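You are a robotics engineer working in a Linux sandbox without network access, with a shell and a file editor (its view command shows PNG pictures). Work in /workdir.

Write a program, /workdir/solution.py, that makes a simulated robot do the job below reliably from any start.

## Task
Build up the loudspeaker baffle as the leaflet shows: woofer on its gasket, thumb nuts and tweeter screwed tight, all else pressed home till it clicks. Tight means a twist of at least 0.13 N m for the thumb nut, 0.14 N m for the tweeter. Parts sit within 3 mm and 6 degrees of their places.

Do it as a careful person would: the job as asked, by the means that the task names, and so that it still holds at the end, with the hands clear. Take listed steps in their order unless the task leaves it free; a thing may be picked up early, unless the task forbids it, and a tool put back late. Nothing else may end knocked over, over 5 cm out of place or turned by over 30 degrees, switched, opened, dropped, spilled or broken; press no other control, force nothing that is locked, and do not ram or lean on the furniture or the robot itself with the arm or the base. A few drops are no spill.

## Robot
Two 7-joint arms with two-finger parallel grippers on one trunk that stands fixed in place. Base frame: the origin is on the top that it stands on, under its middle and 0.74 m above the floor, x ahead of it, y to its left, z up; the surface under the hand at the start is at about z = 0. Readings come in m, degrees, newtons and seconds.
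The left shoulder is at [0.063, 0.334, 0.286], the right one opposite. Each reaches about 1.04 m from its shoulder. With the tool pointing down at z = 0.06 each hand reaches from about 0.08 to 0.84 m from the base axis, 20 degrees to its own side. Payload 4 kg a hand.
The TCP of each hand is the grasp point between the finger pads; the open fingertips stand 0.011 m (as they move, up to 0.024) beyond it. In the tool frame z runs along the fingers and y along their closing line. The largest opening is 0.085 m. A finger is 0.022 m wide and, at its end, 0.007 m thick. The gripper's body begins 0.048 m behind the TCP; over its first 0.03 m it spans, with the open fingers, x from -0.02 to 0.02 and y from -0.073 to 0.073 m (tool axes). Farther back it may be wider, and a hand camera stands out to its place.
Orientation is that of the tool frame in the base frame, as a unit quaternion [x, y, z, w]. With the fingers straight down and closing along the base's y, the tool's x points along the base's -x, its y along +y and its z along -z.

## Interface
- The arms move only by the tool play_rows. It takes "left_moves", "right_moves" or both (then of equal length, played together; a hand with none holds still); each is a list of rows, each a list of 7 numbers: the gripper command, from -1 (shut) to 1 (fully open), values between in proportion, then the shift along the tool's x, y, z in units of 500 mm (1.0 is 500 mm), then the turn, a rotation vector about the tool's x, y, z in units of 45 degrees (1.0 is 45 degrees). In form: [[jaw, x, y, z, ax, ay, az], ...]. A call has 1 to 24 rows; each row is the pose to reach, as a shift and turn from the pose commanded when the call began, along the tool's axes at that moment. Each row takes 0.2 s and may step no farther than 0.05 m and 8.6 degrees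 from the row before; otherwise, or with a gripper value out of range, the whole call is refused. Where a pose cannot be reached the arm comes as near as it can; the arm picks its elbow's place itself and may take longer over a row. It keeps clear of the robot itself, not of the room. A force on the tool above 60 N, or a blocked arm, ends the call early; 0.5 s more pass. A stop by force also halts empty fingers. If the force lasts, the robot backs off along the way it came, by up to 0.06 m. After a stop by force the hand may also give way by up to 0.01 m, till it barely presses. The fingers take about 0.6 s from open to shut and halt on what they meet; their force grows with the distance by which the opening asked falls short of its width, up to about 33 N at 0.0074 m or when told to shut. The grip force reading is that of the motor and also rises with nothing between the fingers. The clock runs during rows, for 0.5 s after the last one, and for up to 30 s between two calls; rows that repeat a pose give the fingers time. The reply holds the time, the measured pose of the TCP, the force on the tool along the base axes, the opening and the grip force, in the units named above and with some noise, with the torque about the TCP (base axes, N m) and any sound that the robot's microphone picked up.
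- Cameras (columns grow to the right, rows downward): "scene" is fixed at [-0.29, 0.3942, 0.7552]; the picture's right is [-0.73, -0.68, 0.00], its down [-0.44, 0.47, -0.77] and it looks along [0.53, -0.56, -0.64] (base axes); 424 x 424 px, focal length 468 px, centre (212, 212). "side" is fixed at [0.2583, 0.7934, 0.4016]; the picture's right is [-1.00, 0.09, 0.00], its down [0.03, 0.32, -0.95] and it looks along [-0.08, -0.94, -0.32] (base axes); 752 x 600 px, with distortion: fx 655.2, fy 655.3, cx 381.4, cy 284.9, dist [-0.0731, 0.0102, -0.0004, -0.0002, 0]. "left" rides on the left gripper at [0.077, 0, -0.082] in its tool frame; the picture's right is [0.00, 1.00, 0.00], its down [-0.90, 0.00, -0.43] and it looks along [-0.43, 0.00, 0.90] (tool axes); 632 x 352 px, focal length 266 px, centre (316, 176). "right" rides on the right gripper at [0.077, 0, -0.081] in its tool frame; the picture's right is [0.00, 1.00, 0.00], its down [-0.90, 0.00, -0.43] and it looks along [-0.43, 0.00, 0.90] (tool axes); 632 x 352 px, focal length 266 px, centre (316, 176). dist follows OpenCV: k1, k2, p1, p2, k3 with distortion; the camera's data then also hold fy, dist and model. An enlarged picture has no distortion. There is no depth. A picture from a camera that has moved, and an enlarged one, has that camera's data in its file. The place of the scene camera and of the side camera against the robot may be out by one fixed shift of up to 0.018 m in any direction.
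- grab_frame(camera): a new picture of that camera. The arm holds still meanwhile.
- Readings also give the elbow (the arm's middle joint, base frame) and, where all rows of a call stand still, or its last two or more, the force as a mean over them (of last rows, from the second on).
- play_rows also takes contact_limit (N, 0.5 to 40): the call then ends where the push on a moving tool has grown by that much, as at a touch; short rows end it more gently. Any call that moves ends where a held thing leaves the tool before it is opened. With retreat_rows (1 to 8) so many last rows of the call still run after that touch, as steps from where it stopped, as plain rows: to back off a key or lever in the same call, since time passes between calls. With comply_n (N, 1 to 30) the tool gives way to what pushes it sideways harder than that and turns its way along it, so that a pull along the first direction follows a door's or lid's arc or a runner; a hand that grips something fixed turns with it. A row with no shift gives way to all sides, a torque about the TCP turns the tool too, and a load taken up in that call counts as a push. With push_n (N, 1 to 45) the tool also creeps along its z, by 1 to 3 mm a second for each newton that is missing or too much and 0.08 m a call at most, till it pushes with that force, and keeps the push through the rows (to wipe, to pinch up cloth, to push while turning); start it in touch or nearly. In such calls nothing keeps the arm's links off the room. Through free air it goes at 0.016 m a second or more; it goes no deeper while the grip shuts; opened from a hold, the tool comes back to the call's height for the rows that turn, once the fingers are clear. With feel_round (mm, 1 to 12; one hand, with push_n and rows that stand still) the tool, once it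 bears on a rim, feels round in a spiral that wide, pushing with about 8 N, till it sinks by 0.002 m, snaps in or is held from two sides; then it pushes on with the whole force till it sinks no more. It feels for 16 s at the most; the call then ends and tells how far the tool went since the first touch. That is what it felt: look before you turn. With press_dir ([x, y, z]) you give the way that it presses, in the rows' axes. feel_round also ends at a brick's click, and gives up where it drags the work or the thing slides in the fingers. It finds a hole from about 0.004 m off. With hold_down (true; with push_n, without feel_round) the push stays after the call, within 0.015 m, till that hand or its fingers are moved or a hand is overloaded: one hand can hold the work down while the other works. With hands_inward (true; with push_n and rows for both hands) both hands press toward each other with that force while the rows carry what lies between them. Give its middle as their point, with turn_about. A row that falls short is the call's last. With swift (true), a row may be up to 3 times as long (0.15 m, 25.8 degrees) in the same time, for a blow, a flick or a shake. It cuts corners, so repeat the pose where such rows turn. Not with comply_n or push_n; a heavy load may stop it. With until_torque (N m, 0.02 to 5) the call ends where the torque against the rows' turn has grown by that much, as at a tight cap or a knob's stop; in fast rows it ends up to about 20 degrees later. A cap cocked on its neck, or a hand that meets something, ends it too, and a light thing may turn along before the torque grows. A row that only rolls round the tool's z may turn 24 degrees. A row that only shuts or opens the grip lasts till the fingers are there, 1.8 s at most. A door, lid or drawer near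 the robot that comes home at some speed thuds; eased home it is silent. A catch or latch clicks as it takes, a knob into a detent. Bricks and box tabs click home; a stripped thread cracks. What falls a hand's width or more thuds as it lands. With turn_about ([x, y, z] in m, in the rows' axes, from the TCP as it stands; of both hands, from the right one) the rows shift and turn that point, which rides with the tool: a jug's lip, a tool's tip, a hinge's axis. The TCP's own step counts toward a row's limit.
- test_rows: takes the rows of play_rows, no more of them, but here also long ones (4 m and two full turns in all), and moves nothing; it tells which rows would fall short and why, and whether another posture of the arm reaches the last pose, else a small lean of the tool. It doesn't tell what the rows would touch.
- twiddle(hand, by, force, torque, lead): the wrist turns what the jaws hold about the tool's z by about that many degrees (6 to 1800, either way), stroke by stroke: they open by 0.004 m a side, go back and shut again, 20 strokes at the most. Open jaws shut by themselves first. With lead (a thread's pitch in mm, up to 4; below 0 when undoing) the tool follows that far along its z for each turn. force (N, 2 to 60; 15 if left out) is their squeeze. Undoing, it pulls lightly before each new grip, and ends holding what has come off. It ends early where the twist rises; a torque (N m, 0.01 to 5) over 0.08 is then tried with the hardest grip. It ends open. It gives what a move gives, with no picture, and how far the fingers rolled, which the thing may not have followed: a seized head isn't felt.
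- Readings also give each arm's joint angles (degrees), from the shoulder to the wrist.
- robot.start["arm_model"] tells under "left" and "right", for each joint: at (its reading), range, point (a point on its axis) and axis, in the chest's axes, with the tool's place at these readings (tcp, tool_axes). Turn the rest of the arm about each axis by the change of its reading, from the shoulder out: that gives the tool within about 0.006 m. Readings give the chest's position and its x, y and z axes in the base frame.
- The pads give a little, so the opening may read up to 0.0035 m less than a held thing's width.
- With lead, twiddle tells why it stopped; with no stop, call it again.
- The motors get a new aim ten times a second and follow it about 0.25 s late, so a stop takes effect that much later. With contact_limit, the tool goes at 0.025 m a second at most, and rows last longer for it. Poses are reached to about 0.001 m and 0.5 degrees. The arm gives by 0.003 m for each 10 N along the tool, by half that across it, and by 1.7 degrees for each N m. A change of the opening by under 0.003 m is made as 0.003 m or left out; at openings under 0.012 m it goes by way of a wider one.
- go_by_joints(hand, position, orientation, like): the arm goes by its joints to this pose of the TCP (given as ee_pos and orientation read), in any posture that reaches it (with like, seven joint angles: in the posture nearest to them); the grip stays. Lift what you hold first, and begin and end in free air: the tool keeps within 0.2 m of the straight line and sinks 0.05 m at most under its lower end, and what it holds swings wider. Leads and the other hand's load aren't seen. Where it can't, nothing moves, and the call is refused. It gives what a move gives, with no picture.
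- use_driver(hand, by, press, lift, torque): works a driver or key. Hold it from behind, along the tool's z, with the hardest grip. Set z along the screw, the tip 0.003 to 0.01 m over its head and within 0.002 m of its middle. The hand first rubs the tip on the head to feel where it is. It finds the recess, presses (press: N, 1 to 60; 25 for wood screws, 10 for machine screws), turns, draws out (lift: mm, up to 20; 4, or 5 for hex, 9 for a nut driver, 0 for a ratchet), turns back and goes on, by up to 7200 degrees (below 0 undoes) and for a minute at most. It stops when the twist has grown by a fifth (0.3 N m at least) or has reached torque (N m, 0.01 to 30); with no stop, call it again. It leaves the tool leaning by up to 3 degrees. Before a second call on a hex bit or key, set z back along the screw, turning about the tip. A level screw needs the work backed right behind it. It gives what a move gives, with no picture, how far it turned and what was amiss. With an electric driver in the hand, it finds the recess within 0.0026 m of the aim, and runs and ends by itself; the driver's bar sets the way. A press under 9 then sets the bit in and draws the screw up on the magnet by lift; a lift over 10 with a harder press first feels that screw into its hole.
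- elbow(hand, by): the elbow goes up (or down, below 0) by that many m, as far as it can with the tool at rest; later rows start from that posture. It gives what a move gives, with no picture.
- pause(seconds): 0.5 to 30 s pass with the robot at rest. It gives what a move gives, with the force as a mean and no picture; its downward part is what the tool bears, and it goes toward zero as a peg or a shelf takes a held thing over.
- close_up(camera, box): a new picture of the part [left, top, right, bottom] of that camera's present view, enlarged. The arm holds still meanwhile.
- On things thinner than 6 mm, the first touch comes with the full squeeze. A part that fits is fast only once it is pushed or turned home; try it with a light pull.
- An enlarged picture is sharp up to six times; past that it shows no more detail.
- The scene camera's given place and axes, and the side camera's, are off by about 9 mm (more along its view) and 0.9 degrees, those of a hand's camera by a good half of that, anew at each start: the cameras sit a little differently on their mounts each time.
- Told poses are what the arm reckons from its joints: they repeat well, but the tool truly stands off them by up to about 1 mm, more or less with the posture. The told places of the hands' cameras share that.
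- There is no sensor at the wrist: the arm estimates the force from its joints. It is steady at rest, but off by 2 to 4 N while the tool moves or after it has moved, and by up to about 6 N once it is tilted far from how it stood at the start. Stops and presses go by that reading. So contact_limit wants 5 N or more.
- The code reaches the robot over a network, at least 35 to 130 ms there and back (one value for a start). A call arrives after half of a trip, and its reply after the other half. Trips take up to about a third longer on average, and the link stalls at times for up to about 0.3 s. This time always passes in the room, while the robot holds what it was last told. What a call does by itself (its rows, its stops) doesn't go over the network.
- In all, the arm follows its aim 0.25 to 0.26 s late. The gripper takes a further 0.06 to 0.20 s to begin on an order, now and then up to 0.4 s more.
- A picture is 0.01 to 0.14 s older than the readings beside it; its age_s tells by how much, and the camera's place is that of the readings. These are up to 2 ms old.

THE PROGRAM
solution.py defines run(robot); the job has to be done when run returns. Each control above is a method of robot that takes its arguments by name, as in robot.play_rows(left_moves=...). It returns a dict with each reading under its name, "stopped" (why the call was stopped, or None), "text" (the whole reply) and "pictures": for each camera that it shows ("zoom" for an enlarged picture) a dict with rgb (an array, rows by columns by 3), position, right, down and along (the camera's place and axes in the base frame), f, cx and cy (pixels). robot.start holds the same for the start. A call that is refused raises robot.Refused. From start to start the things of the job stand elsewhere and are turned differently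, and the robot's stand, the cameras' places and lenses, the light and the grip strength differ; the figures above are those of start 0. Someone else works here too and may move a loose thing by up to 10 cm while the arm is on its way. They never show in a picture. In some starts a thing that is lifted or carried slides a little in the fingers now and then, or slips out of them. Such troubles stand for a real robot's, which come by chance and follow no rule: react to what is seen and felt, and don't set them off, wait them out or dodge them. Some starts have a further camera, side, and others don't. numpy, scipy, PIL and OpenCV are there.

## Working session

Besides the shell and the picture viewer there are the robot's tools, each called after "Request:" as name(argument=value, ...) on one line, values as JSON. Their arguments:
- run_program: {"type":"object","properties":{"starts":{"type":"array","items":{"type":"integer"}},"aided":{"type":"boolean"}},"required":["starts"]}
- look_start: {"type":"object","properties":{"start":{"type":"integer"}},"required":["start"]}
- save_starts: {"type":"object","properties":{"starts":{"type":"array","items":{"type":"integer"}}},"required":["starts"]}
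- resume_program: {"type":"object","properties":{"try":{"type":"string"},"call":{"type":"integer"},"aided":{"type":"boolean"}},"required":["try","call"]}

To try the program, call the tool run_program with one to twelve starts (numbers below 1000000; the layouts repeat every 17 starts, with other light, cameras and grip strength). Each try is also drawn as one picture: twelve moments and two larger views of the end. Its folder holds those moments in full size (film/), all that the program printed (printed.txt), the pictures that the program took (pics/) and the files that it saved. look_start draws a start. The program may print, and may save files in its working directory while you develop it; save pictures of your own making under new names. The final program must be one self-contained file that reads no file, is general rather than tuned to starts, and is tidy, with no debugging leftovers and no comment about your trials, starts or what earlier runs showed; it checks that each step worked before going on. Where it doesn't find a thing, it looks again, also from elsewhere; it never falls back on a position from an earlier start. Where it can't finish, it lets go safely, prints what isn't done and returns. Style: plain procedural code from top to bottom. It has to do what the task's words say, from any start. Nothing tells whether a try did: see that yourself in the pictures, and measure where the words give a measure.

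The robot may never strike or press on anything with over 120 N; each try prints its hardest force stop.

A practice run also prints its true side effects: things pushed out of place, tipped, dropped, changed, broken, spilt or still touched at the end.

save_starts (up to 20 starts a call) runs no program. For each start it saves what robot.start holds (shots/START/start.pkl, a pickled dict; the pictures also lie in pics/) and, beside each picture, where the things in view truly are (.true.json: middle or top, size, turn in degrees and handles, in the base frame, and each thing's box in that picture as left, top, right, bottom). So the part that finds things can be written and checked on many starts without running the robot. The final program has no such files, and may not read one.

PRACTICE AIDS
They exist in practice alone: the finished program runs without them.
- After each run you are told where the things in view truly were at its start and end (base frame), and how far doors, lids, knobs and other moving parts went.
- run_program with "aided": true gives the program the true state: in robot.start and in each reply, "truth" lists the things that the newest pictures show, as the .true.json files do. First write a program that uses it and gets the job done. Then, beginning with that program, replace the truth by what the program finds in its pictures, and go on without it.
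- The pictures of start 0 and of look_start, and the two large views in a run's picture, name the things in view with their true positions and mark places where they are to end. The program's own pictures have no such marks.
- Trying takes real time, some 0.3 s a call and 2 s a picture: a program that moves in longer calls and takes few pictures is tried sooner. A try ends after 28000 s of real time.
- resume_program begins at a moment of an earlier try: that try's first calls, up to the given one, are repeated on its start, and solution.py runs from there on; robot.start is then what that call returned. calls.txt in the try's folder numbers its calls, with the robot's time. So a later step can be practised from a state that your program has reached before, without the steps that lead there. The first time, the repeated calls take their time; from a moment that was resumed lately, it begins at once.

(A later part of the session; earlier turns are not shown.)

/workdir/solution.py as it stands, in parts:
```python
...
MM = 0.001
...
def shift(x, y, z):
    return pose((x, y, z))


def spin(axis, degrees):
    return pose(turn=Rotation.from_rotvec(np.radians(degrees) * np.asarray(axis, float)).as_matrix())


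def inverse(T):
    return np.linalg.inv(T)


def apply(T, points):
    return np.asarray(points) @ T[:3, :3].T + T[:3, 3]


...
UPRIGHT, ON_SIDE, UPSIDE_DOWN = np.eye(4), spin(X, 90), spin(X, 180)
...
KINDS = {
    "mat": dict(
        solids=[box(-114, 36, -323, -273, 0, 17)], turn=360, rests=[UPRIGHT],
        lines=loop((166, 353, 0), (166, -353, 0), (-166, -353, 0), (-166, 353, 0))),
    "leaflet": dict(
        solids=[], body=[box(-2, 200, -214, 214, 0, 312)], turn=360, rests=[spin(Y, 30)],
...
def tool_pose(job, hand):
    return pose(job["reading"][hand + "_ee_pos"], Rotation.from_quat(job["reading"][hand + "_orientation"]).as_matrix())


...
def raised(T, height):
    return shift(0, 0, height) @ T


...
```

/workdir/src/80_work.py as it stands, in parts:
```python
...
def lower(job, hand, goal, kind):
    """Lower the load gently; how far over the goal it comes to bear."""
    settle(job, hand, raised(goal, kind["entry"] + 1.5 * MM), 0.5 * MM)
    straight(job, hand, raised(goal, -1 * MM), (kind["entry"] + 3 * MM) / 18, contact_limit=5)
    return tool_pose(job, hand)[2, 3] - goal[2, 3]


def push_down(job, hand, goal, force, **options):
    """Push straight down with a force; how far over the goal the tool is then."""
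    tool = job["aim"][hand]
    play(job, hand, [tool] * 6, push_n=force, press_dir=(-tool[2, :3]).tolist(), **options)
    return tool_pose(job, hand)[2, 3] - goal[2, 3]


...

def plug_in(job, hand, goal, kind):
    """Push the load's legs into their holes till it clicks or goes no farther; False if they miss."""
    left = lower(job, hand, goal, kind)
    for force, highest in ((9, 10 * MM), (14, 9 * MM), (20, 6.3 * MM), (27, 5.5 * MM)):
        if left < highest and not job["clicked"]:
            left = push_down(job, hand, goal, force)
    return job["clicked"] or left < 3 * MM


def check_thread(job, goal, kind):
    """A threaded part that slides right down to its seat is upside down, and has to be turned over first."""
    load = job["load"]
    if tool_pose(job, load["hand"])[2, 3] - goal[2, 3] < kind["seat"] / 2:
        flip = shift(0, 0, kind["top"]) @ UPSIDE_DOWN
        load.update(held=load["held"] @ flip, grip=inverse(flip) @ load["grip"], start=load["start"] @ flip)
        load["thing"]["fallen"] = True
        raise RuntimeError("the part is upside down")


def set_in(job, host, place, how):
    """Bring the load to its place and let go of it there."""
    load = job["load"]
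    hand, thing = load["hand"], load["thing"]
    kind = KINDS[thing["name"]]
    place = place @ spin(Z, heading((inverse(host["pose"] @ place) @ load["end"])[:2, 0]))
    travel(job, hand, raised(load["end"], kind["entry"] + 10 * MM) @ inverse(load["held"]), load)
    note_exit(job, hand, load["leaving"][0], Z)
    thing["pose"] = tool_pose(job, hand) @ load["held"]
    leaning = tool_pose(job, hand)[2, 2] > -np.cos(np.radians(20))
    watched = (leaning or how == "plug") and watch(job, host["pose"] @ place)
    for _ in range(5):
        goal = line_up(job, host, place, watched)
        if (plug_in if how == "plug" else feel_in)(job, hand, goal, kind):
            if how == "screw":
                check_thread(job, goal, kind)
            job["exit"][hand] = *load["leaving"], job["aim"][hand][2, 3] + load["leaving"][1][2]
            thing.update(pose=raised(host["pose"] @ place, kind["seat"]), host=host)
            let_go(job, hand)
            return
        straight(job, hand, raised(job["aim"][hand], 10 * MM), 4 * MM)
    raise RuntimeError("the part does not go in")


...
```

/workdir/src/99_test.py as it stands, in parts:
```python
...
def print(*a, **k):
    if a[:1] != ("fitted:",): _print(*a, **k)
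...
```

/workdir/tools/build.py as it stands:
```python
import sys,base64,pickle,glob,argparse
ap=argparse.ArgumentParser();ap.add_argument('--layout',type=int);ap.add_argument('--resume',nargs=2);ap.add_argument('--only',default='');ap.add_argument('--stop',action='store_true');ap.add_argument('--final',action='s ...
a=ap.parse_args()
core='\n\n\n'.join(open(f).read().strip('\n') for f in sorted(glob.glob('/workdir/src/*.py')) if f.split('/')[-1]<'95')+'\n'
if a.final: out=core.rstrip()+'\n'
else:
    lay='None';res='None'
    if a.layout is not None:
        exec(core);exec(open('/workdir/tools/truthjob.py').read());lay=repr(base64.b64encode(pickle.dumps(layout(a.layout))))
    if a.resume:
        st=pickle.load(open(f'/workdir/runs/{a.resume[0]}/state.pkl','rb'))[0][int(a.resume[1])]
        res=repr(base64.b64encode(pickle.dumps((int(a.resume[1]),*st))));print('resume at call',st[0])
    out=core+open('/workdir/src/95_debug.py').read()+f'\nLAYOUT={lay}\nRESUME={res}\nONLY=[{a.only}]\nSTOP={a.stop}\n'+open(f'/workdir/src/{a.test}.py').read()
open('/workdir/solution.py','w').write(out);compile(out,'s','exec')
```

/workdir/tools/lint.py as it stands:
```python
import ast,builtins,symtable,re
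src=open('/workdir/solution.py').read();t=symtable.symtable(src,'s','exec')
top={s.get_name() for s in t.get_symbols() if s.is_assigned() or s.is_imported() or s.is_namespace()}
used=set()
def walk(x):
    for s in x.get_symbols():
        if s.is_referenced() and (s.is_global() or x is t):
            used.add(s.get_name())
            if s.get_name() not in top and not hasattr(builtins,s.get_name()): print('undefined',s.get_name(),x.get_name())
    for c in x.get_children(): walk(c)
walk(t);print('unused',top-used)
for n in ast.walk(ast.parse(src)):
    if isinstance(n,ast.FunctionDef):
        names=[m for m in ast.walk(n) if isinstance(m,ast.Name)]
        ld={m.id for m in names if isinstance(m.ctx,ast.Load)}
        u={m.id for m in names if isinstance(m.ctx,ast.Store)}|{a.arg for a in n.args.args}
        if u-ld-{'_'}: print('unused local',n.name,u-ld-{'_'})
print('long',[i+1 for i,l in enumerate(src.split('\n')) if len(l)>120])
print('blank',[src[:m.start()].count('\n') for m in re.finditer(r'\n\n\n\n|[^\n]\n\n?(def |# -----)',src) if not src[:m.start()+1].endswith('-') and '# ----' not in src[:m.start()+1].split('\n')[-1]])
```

```bash
cd /workdir; cp -r src src_bak_2240; python - <<'E'
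p='src/80_work.py'; s=open(p).read()
old=s[s.index('def plug_in('):s.index('def set_in(')]
new='''def check_way_up(job, goal, lowest):
    """A part that sinks lower than its thread or its legs would let it is upside down, and has to be turned over."""
    load = job["load"]
    if tool_pose(job, load["hand"])[2, 3] - goal[2, 3] < lowest:
        flip = shift(0, 0, KINDS[load["thing"]["name"]]["top"]) @ UPSIDE_DOWN
        load.update(held=load["held"] @ flip, grip=inverse(flip) @ load["grip"], start=load["start"] @ flip)
        load["thing"]["fallen"] = True
        raise RuntimeError("the part is upside down")


def plug_in(job, hand, goal, kind):
    """Push the load's legs into their holes till it clicks or goes no farther; False if they miss."""
    left = lower(job, hand, goal, kind)
    if not job["clicked"]:
        check_way_up(job, goal, 3 * MM)
    for force, highest in ((9, 10 * MM), (14, 9 * MM), (20, 6.3 * MM), (27, 5.5 * MM)):
        if left < highest and not job["clicked"]:
            left = push_down(job, hand, goal, force)
    return job["clicked"] or left < 3 * MM


'''
s=s.replace(old,new).replace('check_thread(job, goal, kind)','check_way_up(job, goal, kind["seat"] / 2)')
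open(p,'w').write(s)
E
python tools/build.py --final; python tools/lint.py; diff /tmp/final_2105.py solution.py; sed -n '/^def attempt_step/,$p' src/80_work.py; grep -n '"clicked"\]' solution.py
```

```text
unused {'run', 'FINGER_EDGES'}
long []
blank []
1735a1736,1745
> def check_way_up(job, goal, lowest):
>     """A part that sinks lower than its thread or its legs would let it is upside down, and has to be turned over."""
>     load = job["load"]
>     if tool_pose(job, load["hand"])[2, 3] - goal[2, 3] < lowest:
>         flip = shift(0, 0, KINDS[load["thing"]["name"]]["top"]) @ UPSIDE_DOWN
>         load.update(held=load["held"] @ flip, grip=inverse(flip) @ load["grip"], start=load["start"] @ flip)
>         load["thing"]["fallen"] = True
>         raise RuntimeError("the part is upside down")
> 
> 
1738a1749,1750
>     if not job["clicked"]:
>         check_way_up(job, goal, 3 * MM)
1745,1754d1756
< def check_thread(job, goal, kind):
<     """A threaded part that slides right down to its seat is upside down, and has to be turned over first."""
<     load = job["load"]
<     if tool_pose(job, load["hand"])[2, 3] - goal[2, 3] < kind["seat"] / 2:
<         flip = shift(0, 0, kind["top"]) @ UPSIDE_DOWN
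<         load.update(held=load["held"] @ flip, grip=inverse(flip) @ load["grip"], start=load["start"] @ flip)
<         load["thing"]["fallen"] = True
<         raise RuntimeError("the part is upside down")
< 
< 
1770c1772
<                 check_thread(job, goal, kind)
---
>                 check_way_up(job, goal, kind["seat"] / 2)
def attempt_step(job, name, host, place, how, tried):
    """Do what is still to be done of a step."""
    if job["unsure"]:
        job["unsure"] = False
        find_baffle(job)
        find_leaflet(job)
    if how == "plug":
        make_room(job)
    if host.get("popped"):
        press_home(job, host, host["host"], inverse(host["host"]["pose"]) @ host["pose"])
        host["popped"] = False
    there = [t for t in named(job, name) if t["host"] and apart(t["pose"], host["pose"] @ place)[0] < 0.015]
    if missing(job) and (job["hint"] is not None or not (there or [t for t in named(job, name) if not t["host"]])):
        hint, job["hint"] = job["hint"], None
        find_parts(job, hint)
    for _ in range(0 if there else 4):
        thing, plan = choose(job, name, host["pose"] @ place, tried)
        tried.append(plan["start"] @ plan["grip"])
        take(job, thing, plan)
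        if plan["final"]:
            job["clicked"] = False
            set_in(job, host, place, how)
            there = [thing]
            break
        set_down(job, plan["end"], np.eye(4), plan["leaving"])
    require(there, "the part cannot be taken the right way")
    thing = there[0]
    if how == "screw":
        screw_tight(job, thing, host, place)
    elif how == "lay":
        hand = min(SHOULDERS, key=lambda h: apart(job["aim"][h], thing["pose"])[0])
        set_jaws(job, hand, WIDEST)
        require(check_in_place(job, hand, thing, host, place) < 2.5 * MM, "the part is not down on its seat")
    else:
        press_home(job, thing, host, place)
    thing["pose"] = raised(thing["pose"], (host["pose"] @ place)[2, 3] - thing["pose"][2, 3])


def do_step(job, name, host, place, how):
    """Try a step till it is done; None then, else what stood in the way."""
    tried, troubles = [], []
    job.update(clicked=False, begun=job["reading"]["time_s"])
    while len(troubles) < 9 and troubles.count(UNSEEN) < 2 and in_time(job):
        try:
            if troubles:
                recover(job)
            attempt_step(job, name, named(job, host)[0], place, how, tried)
            return None
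        except (RuntimeError, job["robot"].Refused) as error:
            troubles.append(str(error))
    return troubles[-1]
675:            job["clicked"] = sound != "pop"
1749:    if not job["clicked"]:
1752:        if left < highest and not job["clicked"]:
1754:    return job["clicked"] or left < 3 * MM
1844:        if job["clicked"]:
1848:    require(job["clicked"] or (thing["presses"] > 1 and left < 1.5 * MM), "the part does not click home")
1926:    baffle["drawn"] = job["clicked"] = True
1931:    board["popped"], job["clicked"] = not job["clicked"], False
1955:            job["clicked"] = False
```

```bash
cd /workdir; cat > /tmp/mock.py <<'E'
import importlib.util, numpy as np
sp=importlib.util.spec_from_file_location('S','/workdir/solution.py'); S=importlib.util.module_from_spec(sp); sp.loader.exec_module(S)
MM=S.MM
def case(name, left, click_lower, click_push):
    kind=S.KINDS[name]; goal=S.shift(0.4,0,0.06)@S.DOWN
    grip=S.shift(0,0,0.012)@S.spin(S.Z,90)@S.DOWN
    start=S.shift(0.3,0.1,0.004)@S.ON_SIDE
    thing=dict(name=name,pose=start)
    job=dict(clicked=False,load=dict(hand='left',thing=thing,held=S.inverse(grip),grip=grip,start=start))
    st=dict(z=left,pushes=0)
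    S.tool_pose=lambda j,h:S.raised(goal,st['z'])
    def lower(j,h,g,k): j['clicked']=click_lower; return st['z']
    def push(j,h,g,f,**o):
        st['pushes']+=1
        if click_push: j['clicked']=True; st['z']=0
        return st['z']
    S.lower,S.push_down=lower,push
    tool0=start@grip; mid0=S.apply(start,np.array([0,0,kind['top']/2]))
    try: r=S.plug_in(job,'left',goal,kind)
    except RuntimeError as e: r=str(e)
    L=job['load']
    print(name,left/MM,click_lower,click_push,'->',r,'pushes',st['pushes'],'same tool',np.allclose(L['start']@L['grip'],tool0),
          'same body',np.allclose(S.apply(L['start'],np.array([0,0,kind['top']/2])),mid0),'held ok',np.allclose(L['held'],S.inverse(L['grip'])),'up',L['start'][:3,2].round(1))
for n in ('resistor','treble capacitor','bass capacitor'):
    case(n,7*MM,False,True); case(n,0,False,False); case(n,0,True,False); case(n,8*MM,False,False)
for n in ('nut','tweeter'):
    for z in (4.5*MM,0):
        goal=S.shift(0.4,0,0.06)@S.DOWN; S.tool_pose=lambda j,h:S.raised(goal,z)
        job=dict(load=dict(hand='left',thing=dict(name=n),held=np.eye(4),grip=np.eye(4),start=np.eye(4)))
        try: S.check_way_up(job,goal,S.KINDS[n]['seat']/2); print(n,z,'ok')
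        except RuntimeError as e: print(n,z,e)
E
sleep 8; python /tmp/mock.py; python -m py_compile solution.py && echo compiled; grep -n "truth\|open(\|DBG\|note(" solution.py | head
```

```text
resistor 7.0 False True -> True pushes 1 same tool True same body True held ok True up [ 0. -1.  0.]
resistor 0.0 False False -> the part is upside down pushes 0 same tool True same body True held ok True up [ 0.  1. -0.]
resistor 0.0 True False -> True pushes 0 same tool True same body True held ok True up [ 0. -1.  0.]
resistor 8.0 False False -> False pushes 2 same tool True same body True held ok True up [ 0. -1.  0.]
treble capacitor 7.0 False True -> True pushes 1 same tool True same body True held ok True up [ 0. -1.  0.]
treble capacitor 0.0 False False -> the part is upside down pushes 0 same tool True same body True held ok True up [ 0.  1. -0.]
treble capacitor 0.0 True False -> True pushes 0 same tool True same body True held ok True up [ 0. -1.  0.]
treble capacitor 8.0 False False -> False pushes 2 same tool True same body True held ok True up [ 0. -1.  0.]
bass capacitor 7.0 False True -> True pushes 1 same tool True same body True held ok True up [ 0. -1.  0.]
bass capacitor 0.0 False False -> the part is upside down pushes 0 same tool True same body True held ok True up [ 0.  1. -0.]
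bass capacitor 0.0 True False -> True pushes 0 same tool True same body True held ok True up [ 0. -1.  0.]
bass capacitor 8.0 False False -> False pushes 2 same tool True same body True held ok True up [ 0. -1.  0.]
nut 0.0045000000000000005 ok
nut 0 the part is upside down
tweeter 0.0045000000000000005 ok
tweeter 0 the part is upside down
compiled
```

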